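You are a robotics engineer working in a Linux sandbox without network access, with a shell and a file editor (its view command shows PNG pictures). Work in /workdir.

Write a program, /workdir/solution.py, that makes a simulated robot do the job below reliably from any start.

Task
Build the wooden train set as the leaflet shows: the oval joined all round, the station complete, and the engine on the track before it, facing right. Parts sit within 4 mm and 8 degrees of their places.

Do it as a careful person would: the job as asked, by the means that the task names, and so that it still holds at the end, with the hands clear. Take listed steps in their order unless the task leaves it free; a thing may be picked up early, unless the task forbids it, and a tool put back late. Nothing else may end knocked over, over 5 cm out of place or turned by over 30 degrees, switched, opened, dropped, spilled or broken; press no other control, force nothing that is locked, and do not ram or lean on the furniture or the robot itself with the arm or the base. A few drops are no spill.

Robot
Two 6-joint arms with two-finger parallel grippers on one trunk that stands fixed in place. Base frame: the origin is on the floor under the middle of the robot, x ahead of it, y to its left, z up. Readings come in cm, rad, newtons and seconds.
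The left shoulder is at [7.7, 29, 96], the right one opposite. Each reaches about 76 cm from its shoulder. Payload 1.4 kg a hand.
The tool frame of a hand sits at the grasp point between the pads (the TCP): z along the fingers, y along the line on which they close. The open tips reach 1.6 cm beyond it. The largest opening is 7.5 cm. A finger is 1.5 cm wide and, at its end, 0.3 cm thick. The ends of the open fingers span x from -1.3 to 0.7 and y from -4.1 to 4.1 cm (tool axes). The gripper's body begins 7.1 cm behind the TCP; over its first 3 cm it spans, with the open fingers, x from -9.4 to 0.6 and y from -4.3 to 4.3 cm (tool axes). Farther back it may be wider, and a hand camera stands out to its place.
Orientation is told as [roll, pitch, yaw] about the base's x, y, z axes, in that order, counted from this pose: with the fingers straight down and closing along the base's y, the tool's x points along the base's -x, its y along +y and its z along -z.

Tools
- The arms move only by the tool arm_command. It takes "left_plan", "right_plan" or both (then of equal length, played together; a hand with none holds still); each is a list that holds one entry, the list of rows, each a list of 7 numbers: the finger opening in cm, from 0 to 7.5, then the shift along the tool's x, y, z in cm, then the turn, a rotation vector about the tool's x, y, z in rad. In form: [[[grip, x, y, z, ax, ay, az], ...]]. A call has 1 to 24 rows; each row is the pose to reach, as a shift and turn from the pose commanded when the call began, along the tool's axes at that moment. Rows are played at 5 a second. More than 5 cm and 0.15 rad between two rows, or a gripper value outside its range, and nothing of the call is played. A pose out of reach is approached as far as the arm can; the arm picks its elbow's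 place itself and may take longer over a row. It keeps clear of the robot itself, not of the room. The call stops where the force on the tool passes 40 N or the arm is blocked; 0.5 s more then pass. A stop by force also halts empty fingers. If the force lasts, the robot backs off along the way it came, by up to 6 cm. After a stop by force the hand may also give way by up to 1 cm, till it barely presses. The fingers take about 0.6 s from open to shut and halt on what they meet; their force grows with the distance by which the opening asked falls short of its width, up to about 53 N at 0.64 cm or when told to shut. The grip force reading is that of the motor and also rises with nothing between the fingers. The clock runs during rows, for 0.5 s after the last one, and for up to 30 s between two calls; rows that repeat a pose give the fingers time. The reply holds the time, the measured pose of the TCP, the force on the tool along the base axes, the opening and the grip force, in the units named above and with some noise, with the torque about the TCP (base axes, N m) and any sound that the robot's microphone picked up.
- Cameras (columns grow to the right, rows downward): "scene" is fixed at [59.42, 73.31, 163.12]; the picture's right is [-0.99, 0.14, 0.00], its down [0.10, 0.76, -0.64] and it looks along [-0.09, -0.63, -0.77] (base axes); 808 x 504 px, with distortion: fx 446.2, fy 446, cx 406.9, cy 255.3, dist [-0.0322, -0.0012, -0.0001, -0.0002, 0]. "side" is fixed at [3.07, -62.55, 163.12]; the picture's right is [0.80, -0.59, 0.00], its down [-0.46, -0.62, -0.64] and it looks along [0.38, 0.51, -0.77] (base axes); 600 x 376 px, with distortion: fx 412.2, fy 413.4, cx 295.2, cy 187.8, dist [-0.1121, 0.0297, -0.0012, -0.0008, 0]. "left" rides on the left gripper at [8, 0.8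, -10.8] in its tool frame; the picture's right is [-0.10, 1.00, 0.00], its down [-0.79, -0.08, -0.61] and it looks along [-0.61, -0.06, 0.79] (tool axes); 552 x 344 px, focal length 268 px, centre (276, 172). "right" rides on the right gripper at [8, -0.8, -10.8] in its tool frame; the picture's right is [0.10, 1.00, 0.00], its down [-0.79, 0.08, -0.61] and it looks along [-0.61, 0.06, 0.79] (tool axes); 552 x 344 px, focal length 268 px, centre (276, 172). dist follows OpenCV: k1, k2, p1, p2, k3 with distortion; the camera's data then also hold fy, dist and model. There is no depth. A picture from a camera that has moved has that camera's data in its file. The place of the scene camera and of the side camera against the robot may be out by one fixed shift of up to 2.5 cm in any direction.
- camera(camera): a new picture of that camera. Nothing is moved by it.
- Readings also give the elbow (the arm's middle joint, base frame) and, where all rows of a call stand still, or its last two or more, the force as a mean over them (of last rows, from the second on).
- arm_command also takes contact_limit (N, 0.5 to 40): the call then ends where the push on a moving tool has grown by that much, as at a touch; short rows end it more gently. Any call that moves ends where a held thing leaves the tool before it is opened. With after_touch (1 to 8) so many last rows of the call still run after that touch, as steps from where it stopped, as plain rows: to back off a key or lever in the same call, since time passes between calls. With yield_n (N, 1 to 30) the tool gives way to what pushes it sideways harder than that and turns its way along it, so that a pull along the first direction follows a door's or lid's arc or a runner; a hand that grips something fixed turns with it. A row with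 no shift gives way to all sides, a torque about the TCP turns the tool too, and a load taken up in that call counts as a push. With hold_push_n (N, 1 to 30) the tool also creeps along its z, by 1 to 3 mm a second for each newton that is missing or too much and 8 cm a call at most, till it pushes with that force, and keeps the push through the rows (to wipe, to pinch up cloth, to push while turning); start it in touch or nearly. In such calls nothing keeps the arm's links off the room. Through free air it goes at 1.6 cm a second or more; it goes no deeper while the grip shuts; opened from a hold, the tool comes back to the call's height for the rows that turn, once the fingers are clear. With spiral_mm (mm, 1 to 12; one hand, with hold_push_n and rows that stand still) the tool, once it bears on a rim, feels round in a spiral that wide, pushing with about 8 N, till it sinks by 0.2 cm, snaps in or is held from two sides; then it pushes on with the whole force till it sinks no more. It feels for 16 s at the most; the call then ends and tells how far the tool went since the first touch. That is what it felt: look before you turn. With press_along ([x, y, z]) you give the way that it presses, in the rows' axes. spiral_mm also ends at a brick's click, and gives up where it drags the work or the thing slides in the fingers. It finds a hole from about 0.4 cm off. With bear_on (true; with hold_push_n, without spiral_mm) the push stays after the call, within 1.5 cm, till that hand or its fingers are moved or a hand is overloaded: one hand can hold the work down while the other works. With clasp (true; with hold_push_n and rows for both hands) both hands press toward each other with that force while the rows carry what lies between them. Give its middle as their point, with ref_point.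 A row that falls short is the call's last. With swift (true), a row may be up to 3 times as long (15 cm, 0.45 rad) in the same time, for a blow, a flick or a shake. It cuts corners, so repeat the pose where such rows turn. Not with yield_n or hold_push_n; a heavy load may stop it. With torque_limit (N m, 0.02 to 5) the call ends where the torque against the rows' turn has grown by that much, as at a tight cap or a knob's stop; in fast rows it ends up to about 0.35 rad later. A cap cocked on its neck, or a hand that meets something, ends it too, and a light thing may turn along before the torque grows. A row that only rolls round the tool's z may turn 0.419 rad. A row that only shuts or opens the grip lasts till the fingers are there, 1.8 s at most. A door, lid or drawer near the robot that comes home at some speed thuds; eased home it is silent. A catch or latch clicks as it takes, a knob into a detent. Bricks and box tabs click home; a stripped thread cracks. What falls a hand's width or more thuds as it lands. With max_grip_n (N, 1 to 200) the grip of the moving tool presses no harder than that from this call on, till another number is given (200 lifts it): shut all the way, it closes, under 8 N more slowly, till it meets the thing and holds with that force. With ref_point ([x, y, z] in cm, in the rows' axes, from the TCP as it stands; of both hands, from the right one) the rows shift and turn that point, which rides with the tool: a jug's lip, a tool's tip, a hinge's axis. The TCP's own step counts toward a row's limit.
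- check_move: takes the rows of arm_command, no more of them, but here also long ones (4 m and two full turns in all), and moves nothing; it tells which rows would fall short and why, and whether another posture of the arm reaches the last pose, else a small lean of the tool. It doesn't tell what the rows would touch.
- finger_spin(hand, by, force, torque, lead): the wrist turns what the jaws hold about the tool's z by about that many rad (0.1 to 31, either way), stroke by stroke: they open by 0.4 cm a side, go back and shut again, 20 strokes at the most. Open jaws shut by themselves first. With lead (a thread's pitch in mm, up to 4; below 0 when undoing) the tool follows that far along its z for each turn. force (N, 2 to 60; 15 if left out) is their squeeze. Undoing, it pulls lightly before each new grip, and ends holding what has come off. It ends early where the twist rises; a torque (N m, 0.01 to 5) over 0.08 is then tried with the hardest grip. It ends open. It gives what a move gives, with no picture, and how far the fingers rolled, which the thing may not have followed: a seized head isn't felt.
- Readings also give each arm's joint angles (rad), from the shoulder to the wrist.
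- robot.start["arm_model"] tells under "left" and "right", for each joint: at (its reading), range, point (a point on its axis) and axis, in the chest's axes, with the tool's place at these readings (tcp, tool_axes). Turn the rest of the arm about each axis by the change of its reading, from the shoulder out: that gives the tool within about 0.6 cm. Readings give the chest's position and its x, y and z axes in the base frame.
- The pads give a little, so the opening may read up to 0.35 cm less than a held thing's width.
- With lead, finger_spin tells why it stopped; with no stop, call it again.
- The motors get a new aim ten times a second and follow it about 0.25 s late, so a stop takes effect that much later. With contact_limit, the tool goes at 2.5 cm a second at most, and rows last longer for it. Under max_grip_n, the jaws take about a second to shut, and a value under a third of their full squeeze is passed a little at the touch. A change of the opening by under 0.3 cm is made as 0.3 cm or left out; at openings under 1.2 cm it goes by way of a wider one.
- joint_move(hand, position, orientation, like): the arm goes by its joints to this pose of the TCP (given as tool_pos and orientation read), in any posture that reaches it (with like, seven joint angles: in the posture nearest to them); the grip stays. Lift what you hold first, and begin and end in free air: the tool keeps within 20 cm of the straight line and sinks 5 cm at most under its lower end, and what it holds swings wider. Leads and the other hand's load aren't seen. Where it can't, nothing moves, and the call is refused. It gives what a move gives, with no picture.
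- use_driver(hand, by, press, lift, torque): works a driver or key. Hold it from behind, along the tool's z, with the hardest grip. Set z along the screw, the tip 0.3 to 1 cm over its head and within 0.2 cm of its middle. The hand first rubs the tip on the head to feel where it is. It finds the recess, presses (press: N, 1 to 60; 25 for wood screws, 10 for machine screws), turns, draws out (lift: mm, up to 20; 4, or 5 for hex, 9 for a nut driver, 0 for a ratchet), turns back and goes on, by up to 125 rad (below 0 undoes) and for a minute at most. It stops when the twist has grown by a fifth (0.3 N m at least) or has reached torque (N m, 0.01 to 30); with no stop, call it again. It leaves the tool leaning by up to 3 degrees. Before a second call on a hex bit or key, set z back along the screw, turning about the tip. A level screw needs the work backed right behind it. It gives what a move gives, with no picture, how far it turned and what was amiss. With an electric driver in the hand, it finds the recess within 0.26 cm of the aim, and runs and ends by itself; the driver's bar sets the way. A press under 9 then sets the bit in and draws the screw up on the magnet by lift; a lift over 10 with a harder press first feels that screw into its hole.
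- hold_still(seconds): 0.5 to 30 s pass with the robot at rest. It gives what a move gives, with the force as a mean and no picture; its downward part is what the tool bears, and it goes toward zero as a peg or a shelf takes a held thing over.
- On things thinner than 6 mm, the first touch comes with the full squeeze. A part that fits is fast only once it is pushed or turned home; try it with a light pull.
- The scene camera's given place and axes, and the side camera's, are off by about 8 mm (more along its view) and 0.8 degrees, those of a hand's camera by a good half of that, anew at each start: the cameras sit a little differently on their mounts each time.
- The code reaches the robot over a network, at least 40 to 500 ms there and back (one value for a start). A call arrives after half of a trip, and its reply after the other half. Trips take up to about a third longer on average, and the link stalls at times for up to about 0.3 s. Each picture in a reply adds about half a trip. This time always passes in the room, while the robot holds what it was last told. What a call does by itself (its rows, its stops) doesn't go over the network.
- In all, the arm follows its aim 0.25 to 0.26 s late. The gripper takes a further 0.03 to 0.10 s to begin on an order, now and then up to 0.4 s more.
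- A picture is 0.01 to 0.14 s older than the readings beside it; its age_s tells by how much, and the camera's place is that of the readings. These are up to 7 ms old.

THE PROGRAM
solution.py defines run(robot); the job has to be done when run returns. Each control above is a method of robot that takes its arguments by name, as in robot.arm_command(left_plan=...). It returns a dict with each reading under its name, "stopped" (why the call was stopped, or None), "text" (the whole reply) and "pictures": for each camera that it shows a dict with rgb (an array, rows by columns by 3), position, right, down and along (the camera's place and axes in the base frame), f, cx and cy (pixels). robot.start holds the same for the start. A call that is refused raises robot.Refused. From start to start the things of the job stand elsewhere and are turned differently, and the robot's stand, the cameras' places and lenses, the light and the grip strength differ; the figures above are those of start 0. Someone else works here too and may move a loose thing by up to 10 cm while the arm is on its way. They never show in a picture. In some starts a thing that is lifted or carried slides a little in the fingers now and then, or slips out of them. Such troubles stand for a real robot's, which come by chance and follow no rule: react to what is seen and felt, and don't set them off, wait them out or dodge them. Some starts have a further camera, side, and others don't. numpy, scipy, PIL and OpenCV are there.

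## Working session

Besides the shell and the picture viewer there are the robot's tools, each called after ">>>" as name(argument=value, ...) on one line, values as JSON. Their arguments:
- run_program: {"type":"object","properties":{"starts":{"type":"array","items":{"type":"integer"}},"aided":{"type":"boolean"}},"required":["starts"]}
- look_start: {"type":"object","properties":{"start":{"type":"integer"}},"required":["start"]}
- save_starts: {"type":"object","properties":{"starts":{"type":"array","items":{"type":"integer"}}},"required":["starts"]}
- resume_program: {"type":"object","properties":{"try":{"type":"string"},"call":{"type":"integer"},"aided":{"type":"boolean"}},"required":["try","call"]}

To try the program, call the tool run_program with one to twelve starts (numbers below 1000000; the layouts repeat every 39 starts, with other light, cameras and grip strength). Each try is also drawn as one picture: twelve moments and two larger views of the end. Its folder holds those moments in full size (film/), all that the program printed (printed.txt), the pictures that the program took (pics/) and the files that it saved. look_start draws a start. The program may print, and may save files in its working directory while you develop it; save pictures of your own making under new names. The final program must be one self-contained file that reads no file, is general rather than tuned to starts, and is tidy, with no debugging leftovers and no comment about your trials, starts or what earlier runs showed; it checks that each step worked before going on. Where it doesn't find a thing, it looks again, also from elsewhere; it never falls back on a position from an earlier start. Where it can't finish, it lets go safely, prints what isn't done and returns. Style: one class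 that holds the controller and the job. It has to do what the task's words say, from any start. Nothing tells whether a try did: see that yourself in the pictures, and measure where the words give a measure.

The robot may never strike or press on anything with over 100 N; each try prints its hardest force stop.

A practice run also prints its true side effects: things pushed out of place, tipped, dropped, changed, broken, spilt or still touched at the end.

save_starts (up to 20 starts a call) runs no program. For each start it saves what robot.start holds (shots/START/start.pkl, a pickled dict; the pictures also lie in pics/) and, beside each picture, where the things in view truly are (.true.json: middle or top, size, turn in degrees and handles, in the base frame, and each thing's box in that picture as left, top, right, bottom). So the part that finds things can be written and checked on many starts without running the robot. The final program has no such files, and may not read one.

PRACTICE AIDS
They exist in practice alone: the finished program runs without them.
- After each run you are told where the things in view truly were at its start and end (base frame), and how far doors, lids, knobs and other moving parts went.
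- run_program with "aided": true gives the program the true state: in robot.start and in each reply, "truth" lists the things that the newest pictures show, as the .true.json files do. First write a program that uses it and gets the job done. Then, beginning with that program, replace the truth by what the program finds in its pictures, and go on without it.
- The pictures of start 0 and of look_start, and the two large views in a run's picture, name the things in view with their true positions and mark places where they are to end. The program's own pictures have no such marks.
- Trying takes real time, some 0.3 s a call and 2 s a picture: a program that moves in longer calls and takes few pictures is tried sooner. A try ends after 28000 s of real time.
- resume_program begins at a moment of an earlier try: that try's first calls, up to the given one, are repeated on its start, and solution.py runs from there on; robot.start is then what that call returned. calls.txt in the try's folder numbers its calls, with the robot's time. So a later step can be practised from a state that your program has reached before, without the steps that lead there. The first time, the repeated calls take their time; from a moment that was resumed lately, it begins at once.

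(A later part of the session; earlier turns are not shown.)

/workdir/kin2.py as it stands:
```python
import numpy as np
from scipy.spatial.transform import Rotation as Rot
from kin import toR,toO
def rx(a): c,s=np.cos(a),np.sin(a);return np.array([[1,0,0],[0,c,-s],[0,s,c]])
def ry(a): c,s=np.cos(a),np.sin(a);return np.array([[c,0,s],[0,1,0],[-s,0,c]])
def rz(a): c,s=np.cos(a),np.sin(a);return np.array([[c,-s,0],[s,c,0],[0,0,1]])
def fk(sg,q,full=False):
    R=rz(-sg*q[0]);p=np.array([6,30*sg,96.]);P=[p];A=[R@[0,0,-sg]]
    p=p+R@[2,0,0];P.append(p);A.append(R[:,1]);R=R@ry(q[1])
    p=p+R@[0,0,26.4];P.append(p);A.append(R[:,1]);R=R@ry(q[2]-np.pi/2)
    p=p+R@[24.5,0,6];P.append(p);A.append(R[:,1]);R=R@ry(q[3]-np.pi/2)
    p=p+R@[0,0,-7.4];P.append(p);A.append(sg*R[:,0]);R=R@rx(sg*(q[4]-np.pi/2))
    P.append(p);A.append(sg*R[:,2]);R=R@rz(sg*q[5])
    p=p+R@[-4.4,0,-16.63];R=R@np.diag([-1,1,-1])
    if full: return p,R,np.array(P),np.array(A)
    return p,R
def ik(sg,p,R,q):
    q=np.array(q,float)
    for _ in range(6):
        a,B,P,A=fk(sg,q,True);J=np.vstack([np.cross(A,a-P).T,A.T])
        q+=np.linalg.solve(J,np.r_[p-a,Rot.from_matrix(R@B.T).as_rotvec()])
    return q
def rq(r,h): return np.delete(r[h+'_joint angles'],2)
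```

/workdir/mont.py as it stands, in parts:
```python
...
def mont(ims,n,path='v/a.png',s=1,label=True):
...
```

View /workdir/v/a.png

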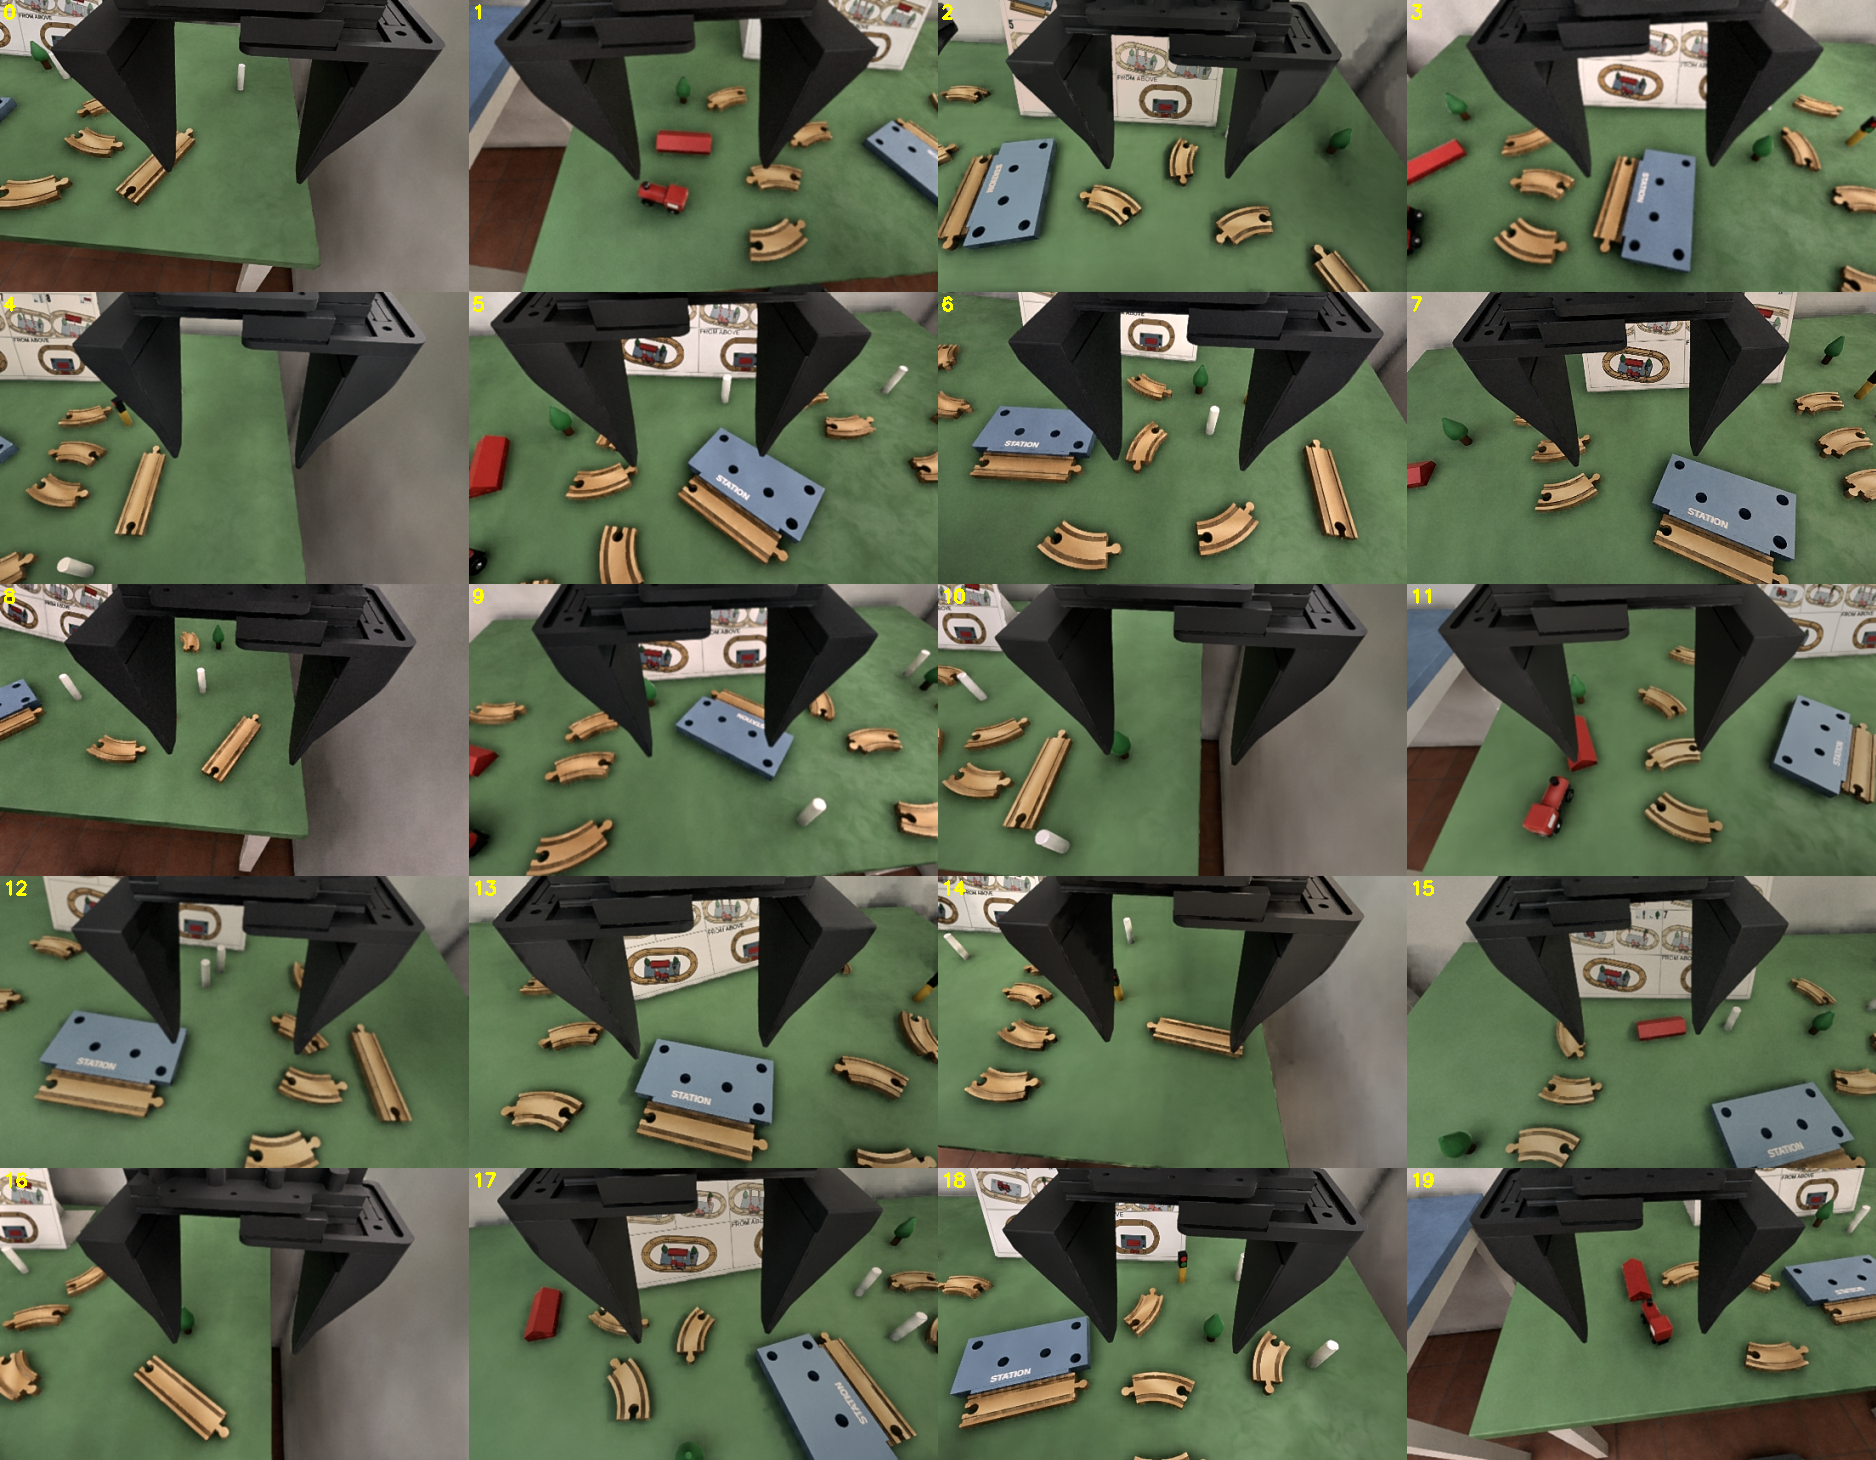

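```bash
cd /workdir; mkdir -p dev; cat > src/10_head.py <<'E'
"""Builds the wooden train set as its leaflet shows it.

The hand cameras fit models of the parts to the edges in their pictures. One Kalman filter holds
the places of all parts together with the errors of both arms and camera mounts, so every picture
also calibrates the robot. Each part is steered into its seat by sight and checked afterwards.

Lengths are in cm, angles in rad. The world frame is the base frame with z = 0 on the table top.
Poses are 4 x 4 matrices. A twist is a turn about the origin of a pose and a shift, in world axes.
"""
from itertools import product
from types import SimpleNamespace as Record

import cv2
import numpy as np
from scipy.linalg import block_diag
from scipy.spatial import ConvexHull
from scipy.spatial.transform import Rotation

PI = np.pi


# ------------------------------------------------------------------------------------------ poses

def turn(axis, angle):
    """The pose that is turned about axis 0, 1 or 2; an array of angles gives an array of poses."""
    angle = np.asarray(angle, float)
    i, j = (axis + 1) % 3, (axis + 2) % 3
    pose = np.tile(np.eye(4), angle.shape + (1, 1))
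    pose[..., i, i] = pose[..., j, j] = np.cos(angle)
    pose[..., j, i] = np.sin(angle)
    pose[..., i, j] = -np.sin(angle)
    return pose


def shift(x=0.0, y=0.0, z=0.0):
    vector = np.stack(np.broadcast_arrays(x, y, z), -1)
    pose = np.tile(np.eye(4), vector.shape[:-1] + (1, 1))
    pose[..., :3, 3] = vector
    return pose


def flat(x, y, yaw):
    return shift(x, y) @ turn(2, yaw)


def yaw_of(pose):
    return np.arctan2(pose[..., 1, 0], pose[..., 0, 0])


def wrap(angle, period=2 * PI):
    return (angle + period / 2) % period - period / 2


def inverse(pose):
    return np.linalg.inv(pose)


def carry(pose, points):
    """Points given in the frame of a pose (or of each of many poses), in the frame outside."""
    return np.asarray(points) @ np.swapaxes(pose[..., :3, :3], -1, -2) + pose[..., None, :3, 3]


def nudge(pose, twist):
    moved = pose.copy()
    moved[:3, :3] = Rotation.from_rotvec(twist[:3]).as_matrix() @ pose[:3, :3]
    moved[:3, 3] += twist[3:]
    return moved


def twist_to(goal, pose):
    spin = Rotation.from_matrix(goal[:3, :3] @ pose[:3, :3].T).as_rotvec()
    return np.r_[spin, goal[:3, 3] - pose[:3, 3]]


def twists_about(axes, pivots, origin):
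    """The twists at an origin (as columns) of unit turns about axes through pivots."""
    return np.vstack([axes.T, np.cross(axes, origin - pivots).T])


def frame_twists(pose, origin):
    """The twists at an origin of unit turns about and shifts along the axes of a pose."""
    axes = pose[:3, :3]
    return np.hstack([twists_about(axes.T, pose[:3, 3], origin), np.vstack([0 * axes, axes])])


def variances(*sigmas):
    return np.diag(np.hstack(sigmas) ** 2)


E
cat > src/20_arm.py <<'E'
# ------------------------------------------------------------------------------------------- arms

TABLE_HEIGHT = 74.0
SIDES = {"left": 1, "right": -1}
DOWN = np.diag([-1.0, 1.0, -1.0, 1.0])
SHOULDER = np.array([6.0, 30.0, 96.0 - TABLE_HEIGHT])
SHOULDER_OFFSET, UPPER_ARM, FOREARM, WRIST = 2.0, 26.4, (24.5, 6.0), 7.4
HAND = (4.4, 16.63)
JOINT_LOW = np.array([-2.4, -1.45, 0.42, -1.48, 0.15, -2.0])
JOINT_HIGH = np.array([2.4, 1.95, 2.98, 1.48, 2.99, 2.0])
LINK_MASSES = np.array([1.5, 1.0, 0.45, 0.9])
DEAD_BAND = np.array([0.004, 0.009, 0.007, 0.006, 0.006, 0.005])
JOINT_NOISE = np.array([0.0022, 0.0008, 0.0008, 0.0008, 0.0015, 0.0015])
TIP, FULL_OPENING = 1.6, 7.5

# An arm's errors: joint offsets, sag per unit of load, twists of its base and its camera mount.
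OFFSETS, SAG, BASE, MOUNT = slice(0, 6), slice(6, 12), slice(12, 18), slice(18, 24)
ERROR_MEAN = np.r_[np.zeros(6), 0, 0.0005, 0.0005, 0.01, 0.016, 0, np.zeros(12)]
ERROR_SIGMA = np.r_[[0.025] * 6, 1e-6, 0.001, 0.0015, 0.006, 0.008, 1e-6,
                    0.012, 0.012, 0.005, 0.3, 0.3, 0.6, [0.008] * 3, [1.2] * 3]


def links(side, joints):
    """The frames after each joint and that of the tool, for one set of joint angles or many."""
    q = np.moveaxis(np.asarray(joints, float), -1, 0)
    frames = [shift(*SHOULDER * [1, side, 1]) @ turn(2, -side * q[0])]
    for step in (shift(SHOULDER_OFFSET) @ turn(1, q[1]),
                 shift(z=UPPER_ARM) @ turn(1, q[2] - PI / 2),
                 shift(FOREARM[0], 0, FOREARM[1]) @ turn(1, q[3] - PI / 2),
                 shift(z=-WRIST) @ turn(0, side * (q[4] - PI / 2)),
                 turn(2, side * q[5]),
                 shift(-HAND[0], 0, -HAND[1]) @ DOWN):
        frames.append(frames[-1] @ step)
    return frames


def joint_axes(side, frames):
    """The axis of each joint and a point on it."""
    columns, signs = (2, 1, 1, 1, 0, 2), (-side, 1, 1, 1, side, side)
    axes = [sign * frame[:3, column] for frame, column, sign in zip(frames, columns, signs)]
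    return np.array(axes), np.array([frame[:3, 3] for frame in frames[:6]])


def joint_loads(side, joints):
    """The torque of the arm's weight on each joint, in N m."""
    frames = links(side, joints)
    axes, pivots = joint_axes(side, frames)
    centres = np.array([pivots[1:3].mean(0), pivots[2:4].mean(0), pivots[4],
                        pivots[4] + 8 * frames[6][:3, 2]])
    weights = np.outer(LINK_MASSES, [0, 0, -0.0981])
    beyond = [np.array([1, 2, 3, 5]) >= joint for joint in range(6)]
    return np.array([np.cross(centres[borne] - pivot, weights[borne]).sum(0) @ axis
                     for axis, pivot, borne in zip(axes, pivots, beyond)])


def solve_joints(side, tool):
    """The joint angles, elbow up, for a pose of the tool or many; NaN where it is out of reach."""
    wrist = carry(tool, [[-HAND[0], 0, -HAND[1]]])[..., 0, :] - SHOULDER * [1, side, 1]
    azimuth = np.arctan2(wrist[..., 1], wrist[..., 0])
    local = turn(2, -azimuth) @ tool @ DOWN
    pitch = np.arctan2(local[..., 0, 2], local[..., 2, 2])
    lean = -np.arcsin(np.clip(local[..., 1, 2], -1, 1))
    roll = np.arctan2(local[..., 1, 0], local[..., 1, 1])
    out = np.hypot(wrist[..., 0], wrist[..., 1]) - SHOULDER_OFFSET + WRIST * np.sin(pitch)
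    up = wrist[..., 2] + WRIST * np.cos(pitch)
    forearm = np.hypot(*FOREARM)
    cosine = (out ** 2 + up ** 2 - UPPER_ARM ** 2 - forearm ** 2) / (2 * UPPER_ARM * forearm)
    bend = np.arccos(np.where(abs(cosine) <= 1, cosine, np.nan))
    shoulder = np.arctan2(out, up) - np.arctan2(forearm * np.sin(bend),
                                                UPPER_ARM + forearm * np.cos(bend))
    elbow = bend + np.arctan2(FOREARM[1], FOREARM[0])
    return np.stack([-side * azimuth, shoulder, elbow, wrap(pitch - shoulder - elbow + PI),
                     PI / 2 + side * lean, side * roll], -1)


def joint_room(joints):
    """How far the joints are from the nearest of their limits; negative beyond one."""
    return np.nan_to_num(np.minimum(joints - JOINT_LOW, JOINT_HIGH - joints).min(-1), nan=-1.0)


E
cat > src/30_models.py <<'E'
# ------------------------------------------------------------------------------ shapes of the parts

WOOD, BLUE, RED, WHITE, YELLOW, BLACK, LEAF, BARK, CLOTH = range(9)
# For each paint: a mix of red, green and blue that is higher on it than around it, its least value.
PAINT_MIX = np.array([[1, 0, 0], [0, 0, 1], [1, -1, 0], [0.5, 0, 0.5], [1, 0, -1],
                      [-0.2, -0.7, -0.1], [-1.7, 1.3, 0], [1.2, -1.2, 0]], np.float32)
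PAINT_LEAST = np.array([95, 90, 25, 115, 50, -65, 18, 8])
CLOTH_COLOUR = np.array([90, 115, 78], np.float32)

TRACK_TOP, TRACK_WIDTH, HALF_STRAIGHT, RADIUS, HALF_BEND = 1.2, 4.0, 7.2, 10.0, PI / 8
JOINT_CENTRE, PEG, NECK, SOCKET, SLOT, END_GAP = 1.15, 0.577, 0.32, 0.7, 0.42, 0.02
RAILS = ((-2.0, 1), (-1.6, -1), (-1.0, 1), (1.0, -1), (1.6, 1), (2.0, -1))
PLATFORM_TOP, PLATFORM, LEDGE = 1.8, (9.2, 2.6, 11.6), 6.5
HOLE, HOLE_DEPTH = 0.8, 1.2
POST_HOLES, TREE_HOLES, SIGNAL_HOLE = ((-3, 6), (3, 6)), ((-7.5, 10), (7.5, 10)), (7.5, 4)
RED_LAMP = np.array([0, -0.75, 6.3])


def solid(paint, points):
    """A convex body: its corners and the planes that bound it."""
    hull = ConvexHull(points)
    return Record(paint=paint, points=hull.points[hull.vertices],
                  planes=np.unique(hull.equations.round(5), axis=0))


def block(paint, xs, ys, zs, bevel=0.0):
    corners = np.array(list(product(xs, ys, zs)), float)
    inward = bevel * np.sign(corners.mean(0) - corners)
    return solid(paint, np.vstack([corners + inward * (1 - axis) for axis in np.eye(3)]))


def lathe(paint, profile, pose=np.eye(4)):
    """A body of revolution about the z axis of a pose, from pairs of radius and height."""
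    angles = np.arange(20) * PI / 10
    return solid(paint, carry(pose, [(1.008 * radius * np.cos(a), 1.008 * radius * np.sin(a), z)
                                     for radius, z in profile for a in angles]))


def line(start, end):
    """Samples of an edge that has the face on its left: x, y and the outward normal."""
    start, span = np.array(start, float), np.subtract(end, start)
    length = np.linalg.norm(span)
    count = max(1, round(length / 0.22) - 1)
    points = start + np.outer(np.arange(1, count + 1) / (count + 1), span)
    return np.c_[points, np.tile([span[1] / length, -span[0] / length], (count, 1))]


def arc(centre, radius, first, last):
    angles = np.linspace(first, last, round(abs(last - first) * radius / 0.22) + 1)[1:-1]
    radial = np.c_[np.cos(angles), np.sin(angles)]
    return np.c_[centre + radius * radial, np.sign(last - first) * radial]


def lay(samples, pose, height):
    """Edge samples in the plane z = height of a pose: point and outward normal, both in space."""
    return np.c_[carry(pose, np.c_[samples[:, :2], np.full(len(samples), height)]),
                 samples[:, 2:] @ pose[:3, :2].T]


def along_track(kind, distance):
    """The pose on the centre line of a piece of track at a distance from its middle."""
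    if kind == "curve":
        return shift(y=RADIUS) @ turn(2, distance / RADIUS) @ shift(y=-RADIUS)
    return shift(distance)


def track_end(kind, sign):
    """The peg end (sign 1) or the socket end (sign -1) of a piece of track."""
    return along_track(kind, sign * (RADIUS * HALF_BEND if kind == "curve" else HALF_STRAIGHT))


def track_edges(kind):
    if kind == "curve":
        rails = [arc((0, RADIUS), RADIUS - y, -PI / 2 - way * HALF_BEND, -PI / 2 + way * HALF_BEND)
                 for y, way in RAILS]
    else:
        rails = [line((-way * HALF_STRAIGHT, y), (way * HALF_STRAIGHT, y)) for y, way in RAILS]
    edges = [lay(np.vstack(rails), np.eye(4), TRACK_TOP)]
    for sign, radius, half in ((1, PEG, NECK), (-1, SOCKET, SLOT)):
        spans = ((-2, -1.6), (-1, -half), (half, 1), (1.6, 2))
        faces = [line(*[(-sign * END_GAP, y) for y in span[::sign]]) for span in spans]
        sides = [line(*[(x, side * half) for x in (0, 0.6)[::-side * sign]]) for side in (-1, 1)]
        head = arc((JOINT_CENTRE, 0), radius, -2.5 * sign, 2.5 * sign)
        edges.append(lay(np.vstack(faces + sides + [head]), track_end(kind, sign), TRACK_TOP))
    return np.vstack(edges)


def track_solids(kind):
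    count = 3 if kind == "curve" else 1
    half = RADIUS * HALF_BEND if kind == "curve" else HALF_STRAIGHT
    section = list(product([0], (-2, 2), (0, TRACK_TOP)))
    cuts = carry(along_track(kind, np.linspace(-half, half, 2 * count + 1)), section)
    peg = carry(track_end(kind, 1), [(x, side * y, z) for x, y in ((0, NECK), (1.2, PEG), (1.7, 0.2))
                                     for side in (-1, 1) for z in (0, TRACK_TOP)])
    bodies = [cuts[2 * i:2 * i + 3].reshape(-1, 3) for i in range(count)]
    return [solid(WOOD, points) for points in bodies + [peg]]


def platform_edges():
    half, front, back = PLATFORM
    corners = [(LEDGE, 2), (LEDGE, front), (half, front), (half, back), (-half, back),
               (-half, front), (-LEDGE, front), (-LEDGE, 2)]
    rims = [arc(hole, HOLE, 2 * PI, 0) for hole in POST_HOLES + TREE_HOLES + (SIGNAL_HOLE,)]
    sides = [line(*pair) for pair in zip(corners, corners[1:])]
    return lay(np.vstack(rims + sides), np.eye(4), PLATFORM_TOP)


def model(solids, key, count=1, period=2 * PI, edges=()):
    """A kind of part: its bodies, the paint to look for, how many the set has, the turn after
    which it looks the same, and the edges of its top faces if these are fitted, not its outline."""
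    points = np.vstack([body.points for body in solids])
    return Record(solids=solids, key=key, count=count, period=period, points=points,
                  centre=(points.min(0) + points.max(0)) / 2,
                  edges=np.vstack([np.c_[samples, np.full(len(samples), paint)]
                                   for paint, samples in edges]) if edges else None)


def dowel(paint, height):
    return lathe(paint, ((0.65, 0), (0.75, 0.1), (0.75, height - 0.1), (0.65, height)))


def engine_solids():
    wheels = [lathe(BLACK, ((1.0, -0.2), (1.0, 0.2)), shift(x, y, 1.0) @ turn(0, PI / 2))
              for x, y in product((-2.1, 2.1), (-1.3, 1.3))]
    return wheels + [block(BLACK, (-3.5, 3.5), (-1.0, 1.0), (0.7, 2.2)),
                     block(RED, (-3.6, -0.7), (-1.35, 1.35), (2.2, 5.0), 0.15),
                     lathe(RED, ((1.1, -0.6), (1.1, 3.6)), shift(z=3.2) @ turn(1, PI / 2)),
                     lathe(BLACK, ((0.48, 4.1), (0.48, 5.3)), shift(2.6))]


MODELS = {
    "station": model(track_solids("straight")
                     + [block(BLUE, (-PLATFORM[0], PLATFORM[0]), PLATFORM[1:], (0, PLATFORM_TOP)),
                        block(BLUE, (-LEDGE, LEDGE), (2, PLATFORM[1]), (0, PLATFORM_TOP))], BLUE,
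                     edges=((WOOD, track_edges("straight")), (BLUE, platform_edges()))),
    "straight": model(track_solids("straight"), WOOD, edges=((WOOD, track_edges("straight")),)),
    "curve": model(track_solids("curve"), WOOD, 8, edges=((WOOD, track_edges("curve")),)),
    "roof": model([solid(RED, [(x, y, z) for x in (-4.8, 4.8) for y, z in
                               ((-2.1, 0), (-2.1, 1.2), (0, 2.6), (2.1, 1.2), (2.1, 0))])],
                  RED, period=PI),
    "engine": model(engine_solids(), RED),
    "signal": model([dowel(YELLOW, 4.5), block(BLACK, (-0.75, 0.75), (-0.75, 0.75), (4.4, 7), 0.1)],
                    YELLOW, period=PI / 2),
    "post": model([dowel(WHITE, 6.0)], WHITE, 2, period=0),
    "tree": model([dowel(BARK, 2.5),
                   lathe(LEAF, ((1.2, 2.4), (1.6, 3.0), (1.55, 3.8), (1.1, 5.0), (0.3, 6.6)))],
                  LEAF, 2, period=0),
}

# Sections of a finger from its tip up: z in the tool's frame, its span in x, its thickness.
FINGER = ((1.6, -0.45, 0.55, 0.3), (0.0, -1.5, 0.6, 0.7), (-1.5, -2.6, 0.65, 1.5),
          (-4.0, -5.0, 0.7, 4.0))


def finger_solids(opening):
    return [solid(BLACK, [(x, side * (opening / 2 + y), z) for z, back, front, thickness in pair
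                          for x in (back, front) for y in (0, thickness)])
            for side in (-1, 1) for pair in zip(FINGER, FINGER[1:])]


E
cat > src/40_vision.py <<'E'
# --------------------------------------------------------------------------------------- pictures

def cloth_colour(rgb):
    """The usual colour of the table's green cloth in a picture, or None if it shows too little."""
    pixels = cv2.blur(rgb, (5, 5))[::3, ::3].reshape(-1, 3).astype(np.float32)
    green = (pixels[:, 1] > 1.1 * pixels[:, [0, 2]].max(1)) & (pixels[:, 1] > 25)
    return np.median(pixels[green], 0) if green.mean() > 0.1 else None


def paint_labels(colour):
    """The paint of each pixel of a picture that is balanced on the cloth; -1 for none."""
    red, green, blue = cv2.split(colour + 6)
    warm, cold = np.log(red / green), np.log(blue / green)
    rules = {
        RED: (warm > 0.55) & (cold > -0.25) & (red > 60),
        YELLOW: (warm > 0) & (warm < 0.5) & (cold < -0.74) & (red > 90),
        WOOD: (warm > 0.02) & (warm < 0.55) & (cold < -0.22) & (red > 50),
        BLUE: (cold > 0.05) & (warm < -0.02) & (green > 65),
        WHITE: (abs(warm - 0.04) < 0.16) & (cold > -0.2) & (green > 120),
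        LEAF: (warm < -0.46) & (green > 45),
        CLOTH: (warm < -0.1) & (cold < -0.18) & (green > 30),
        BLACK: green < 70,
    }
    return np.select(list(rules.values()), list(rules), -1).astype(np.int8)


def project(view, points):
    local = (points - view.pose[:3, 3]) @ view.pose[:3, :3]
    return view.focal * local[..., :2] / np.maximum(local[..., 2:], 0.5) + view.centre


def rays(view, pixels):
    """Directions through pixels, scaled to a depth of 1."""
    local = np.c_[(np.atleast_2d(pixels) - view.centre) / view.focal, np.ones(np.size(pixels) // 2)]
    return local @ view.pose[:3, :3].T


def depth(view, points):
    return (points - view.pose[:3, 3]) @ view.pose[:3, 2]


def at_height(view, pixel, height):
    """Where the ray through a pixel comes down to a height."""
    ray, eye = rays(view, pixel)[0], view.pose[:3, 3]
    return eye + ray * (height - eye[2]) / min(ray[2], -0.05)


def lookup(image, pixels, outside):
    """The values of an image at pixels."""
    column, row = np.moveaxis(np.rint(pixels).astype(int), -1, 0)
    inside = (column > 1) & (row > 1) & (column < image.shape[1] - 2) & (row < image.shape[0] - 2)
    return np.where(inside, image[row * inside, column * inside], outside)


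def entry_depths(view, solids, pose, pixels):
    """For each pixel and each solid, the depth at which the ray enters it, or infinity."""
    planes = np.vstack([body.planes for body in solids])
    starts = np.cumsum([0] + [len(body.planes) for body in solids[:-1]])
    eye = carry(inverse(pose), [view.pose[:3, 3]])[0]
    rate = rays(view, pixels) @ pose[:3, :3] @ planes[:, :3].T
    crossing = -(planes[:, :3] @ eye + planes[:, 3]) / np.where(rate == 0, 1e-9, rate)
    enter = np.maximum.reduceat(np.where(rate < 0, crossing, -np.inf), starts, 1)
    leave = np.minimum.reduceat(np.where(rate >= 0, crossing, np.inf), starts, 1)
    return np.where((enter < leave) & (enter > 0), enter, np.inf)


def fill(canvas, pixels, value):
    hull = cv2.convexHull(np.rint(np.clip(pixels, -3000, 3000) * 8).astype(np.int32))
    cv2.fillConvexPoly(canvas, hull, value, shift=3)


def grow(mask, pixels):
    return cv2.dilate(mask.astype(np.uint8), np.ones((2 * pixels + 1,) * 2, np.uint8)) > 0


def cover(view, solids, pose):
    """The mask of the pixels that solids cover."""
    canvas = np.zeros(view.labels.shape, np.uint8)
    for body in solids:
        fill(canvas, project(view, carry(pose, body.points)), 1)
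    return canvas > 0


def outline(view, solids, pose):
    """Points on the outlines of solids where a change of paint shows; their normals and paints."""
    found = []
    for index, body in enumerate(solids):
        points = carry(pose, body.points)
        pixels = project(view, points)
        ring = cv2.convexHull(pixels.astype(np.float32), returnPoints=False).ravel()
        ring = np.r_[ring, ring[0]]
        spans = np.diff(pixels[ring], axis=0)
        lengths = np.linalg.norm(spans, axis=1) + 1e-9
        ends = np.cumsum(lengths)
        marks = np.arange(1.0, ends[-1], max(2.0, ends[-1] / 140))
        side = np.searchsorted(ends, marks)
        rest = ((ends[side] - marks) / lengths[side])[:, None]
        found.append(np.c_[rest * points[ring[side]] + (1 - rest) * points[ring[side + 1]],
                           spans[side][:, ::-1] * [1, -1] / lengths[side, None],
                           np.full(len(side), index)])
    found = np.vstack(found)
    points, normals, owners = found[:, :3], found[:, 3:5], found[:, 5].astype(int)
    paints = np.array([body.paint for body in solids])
    if len(solids) > 1:
        pixels, others = project(view, points), owners[:, None] != np.arange(len(solids))
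        before = entry_depths(view, solids, pose, pixels) < depth(view, points)[:, None] - 0.04
        beside = np.isfinite(entry_depths(view, solids, pose, pixels + 1.5 * normals))
        keep = ~(others & (before | beside & (paints == paints[owners, None]))).any(1)
        points, normals, owners = points[keep], normals[keep], owners[keep]
    return points, normals, paints[owners]


def model_edges(view, shape, pose):
    """Points on the edges that a model shows, their outward normals in the picture and paints."""
    if shape.edges is None:
        return outline(view, shape.solids, pose)
    edges = shape.edges[::1 + int(depth(view, pose[:3, 3]) > 28)]
    points = carry(pose, edges[:, :3])
    tangents = np.cross([0, 0, 1], edges[:, 3:6]) @ pose[:3, :3].T
    pixels = project(view, points)
    normals = (project(view, points + 0.01 * tangents) - pixels)[:, ::-1] * [-1, 1]
    normals /= np.linalg.norm(normals, axis=1, keepdims=True) + 1e-12
    keep = entry_depths(view, shape.solids[-2:], pose, pixels).min(1) > depth(view, points) - 0.25
    return points[keep], normals[keep], edges[keep, 6].astype(int)


def in_sight(view, points, others):
    """Which points are in the picture and not behind the gripper or others (solids and pose)."""
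    pixels, depths = project(view, points), depth(view, points)
    seen = ~lookup(view.hidden, pixels, True) & (depths > 3)
    for solids, pose in others:
        if seen.any():
            seen[seen] = entry_depths(view, solids, pose, pixels[seen]).min(1) > depths[seen] - 0.25
    return seen


def find_edges(view, pixels, normals, paints, reach):
    """Along each normal, how far off the paint ends in the picture; NaN where it does not."""
    steps = np.arange(-np.ceil(reach) - 3, np.ceil(reach) + 3.1, 0.5)
    grid = (pixels[:, None] + steps[:, None] * normals[:, None]).astype(np.float32)
    aside = (0.8 * normals[:, None, ::-1] * [1, -1]).astype(np.float32)
    colours = sum(cv2.remap(view.colour, grid + k * aside, None, cv2.INTER_LINEAR,
                            borderMode=cv2.BORDER_REPLICATE) for k in (-1, 0, 1)) / 3
    level = np.einsum("nsc,nc->ns", colours, PAINT_MIX[paints])
    slope = level[:, 2:-4] - level[:, 4:-2]
    before, here, after = slope[:, :-2], slope[:, 1:-1], slope[:, 2:]
    offsets = steps[4:-4]
    peaks = ((here >= before) & (here > after) & (here > 4.5) & (abs(offsets) <= reach)
             & (level[:, 1:-7] > PAINT_LEAST[paints, None]))
    merit = np.where(peaks, np.sqrt(abs(here)) * np.exp(-0.7 * (offsets / reach) ** 2), 0)
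    best = np.arange(len(pixels)), merit.argmax(1)
    bend = np.minimum(before[best] - 2 * here[best] + after[best], -1e-6)
    fine = offsets[best[1]] + 0.25 * (before[best] - after[best]) / bend
    return np.where(merit[best] > 0, fine, np.nan)


def edge_motion(view, points, normals, origin):
    """How far edges move along their normals in the picture for unit twists at an origin."""
    pull = np.c_[normals * view.focal, -((project(view, points) - view.centre) * normals).sum(1)]
    pull = pull @ view.pose[:3, :3].T / depth(view, points)[:, None]
    return np.c_[np.cross(points - origin, pull), pull]


def fit_model(view, shape, expected, spread, others=(), start=None, reach=4.0):
    """Lays a model on the edges in a picture, given its expected pose and that twist's covariance.

    Gives the pose, what the edges alone say about it (information and pull, for twists from the
    expected pose), the share of the edges in sight and the share of those that were found."""
    pose = expected if start is None else start
    prior = np.linalg.inv(block_diag(spread, 0.2 ** 2))
    swell = 0.0
    for reach in np.maximum(reach * np.array([1, 0.8, 0.55, 0.35, 0.2]), 1.6):
        points, normals, paints = model_edges(view, shape, pose)
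        seen = in_sight(view, points, others)
        if seen.sum() < 12:
            return None
        points, normals, paints = points[seen], normals[seen], paints[seen]
        offsets = find_edges(view, project(view, points), normals, paints, reach)
        found = np.isfinite(offsets)
        if found.sum() < 8:
            return Record(pose=pose, sight=seen.mean(), quality=0.0, matches=0, surprise=0.0)
        motion = np.c_[edge_motion(view, points, normals, pose[:3, 3]), np.ones(len(points))][found]
        here = np.r_[twist_to(pose, expected), 0]
        wanted = offsets[found] + motion @ here
        twist = np.r_[here[:6], swell]
        for scale in np.maximum(reach * np.array([0.5, 0.3, 0.2, 0.15]), 0.3):
            weights = 1 / (1 + ((wanted - motion @ twist) / scale) ** 2) ** 2 / 0.45 ** 2
            information = motion.T @ (weights[:, None] * motion)
            pull = motion.T @ (weights * wanted)
            twist = np.linalg.solve(information + prior, pull + 0 * twist)
        pose, swell = nudge(expected, twist[:6]), twist[6]
    matches = (abs(wanted - motion @ twist) < 0.7).sum()
    share = information[:6, 6] / (information[6, 6] + prior[6, 6])
    return Record(pose=pose, information=information[:6, :6] - np.outer(share, information[6, :6]),
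                  pull=pull[:6] - share * pull[6], sight=seen.mean(), matches=matches,
                  quality=matches / len(points), surprise=twist[:6] @ prior[:6, :6] @ twist[:6])


def match_template(view, shape, pose, mask, reach):
    """Slides the key paint of a model over a mask of that paint, by up to reach pixels.

    Gives how well they overlap at best and the pose, at the same height, for that place."""
    bodies = sorted(shape.solids, key=lambda body: -depth(view, carry(pose, body.points)).mean())
    corners = project(view, carry(pose, shape.points))
    low = np.floor(corners.min(0)).astype(int) - 4
    size = np.ceil(corners.max(0)).astype(int) + 5 - low
    if size.max() > 500:
        return 0.0, pose
    canvas = np.zeros(size[::-1], np.uint8)
    for body in bodies:
        fill(canvas, project(view, carry(pose, body.points)) - low, int(body.paint == shape.key))
    window = np.array([[1, 0, reach - low[0]], [0, 1, reach - low[1]]], np.float32)
    painted, clear = (cv2.warpAffine(image.astype(np.uint8), window, tuple(size + 2 * reach),
                                     flags=cv2.INTER_NEAREST) for image in (mask, ~view.hidden))
    common, around, visible = (
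        cv2.matchTemplate(image, template.astype(np.uint8), cv2.TM_CCORR)
        for image, template in ((painted, canvas), (painted, grow(canvas, 3)), (clear, canvas)))
    overlap = common / (0.85 * visible + 0.15 * canvas.sum() + around - common + 1)
    row, column = np.unravel_index(overlap.argmax(), overlap.shape)
    centre = carry(pose, [shape.centre])[0]
    moved = at_height(view, project(view, centre) + [column - reach, row - reach], centre[2])
    return overlap.max(), shift(*moved - centre) @ pose


E
cat > build.py <<'E'
import glob,sys,re
src=''.join(open(f).read() for f in sorted(glob.glob('/workdir/src/*.py')))
open('/workdir/core.py','w').write(src)
if len(sys.argv)>1:
    if sys.argv[1]=='final': open('/workdir/solution.py','w').write(src)
    else: open('/workdir/solution.py','w').write(src+'\n\n'+'\n\n'.join(open(f'/workdir/dev/{n}.py').read() for n in sys.argv[1:]))
E
python3 build.py; cat > t1.py <<'E'
from core import *
import pickle
from mont import *
q=np.array([.3,.5,1.5,.7,1.3,.4])
for sd in(1,-1): print(solve_joints(sd,links(sd,q)[6])-q, joint_loads(sd,q))
pal=np.array([[230,170,90],[80,130,255],[255,0,0],[255,255,255],[255,255,0],[0,0,0],[0,255,0],[120,60,0],[40,90,40],[255,0,255]],'u1')
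ims=[]
for s in (2,3,5,8,12,17,23,30,34,38):
    d=pickle.load(open(f'shots/{s}/start.pkl','rb'))
    rgb=d['pictures']['right' if s%2==0 else 'left']['rgb']
    col=cv2.GaussianBlur(rgb.astype('f4'),(0,0),.6)*CLOTH_COLOUR/cloth_colour(rgb)
    ims+=[np.clip(col,0,255).astype('u1')[::-1,::-1],pal[paint_labels(col)][::-1,::-1]]
mont(ims,4,s=.85)
E
python3 t1.py
```

```text
[ 5.55111512e-17 -4.44089210e-16  8.88178420e-16 -6.66133815e-16
  0.00000000e+00  0.00000000e+00] [0.00000000e+00 9.05500725e+00 5.20593740e+00 7.09706780e-01
 1.70815185e-01 5.10875166e-17]
[ 5.55111512e-17 -4.44089210e-16  8.88178420e-16 -6.66133815e-16
  0.00000000e+00  0.00000000e+00] [0.00000000e+00 9.05500725e+00 5.20593740e+00 7.09706780e-01
 1.70815185e-01 5.10875166e-17]
```

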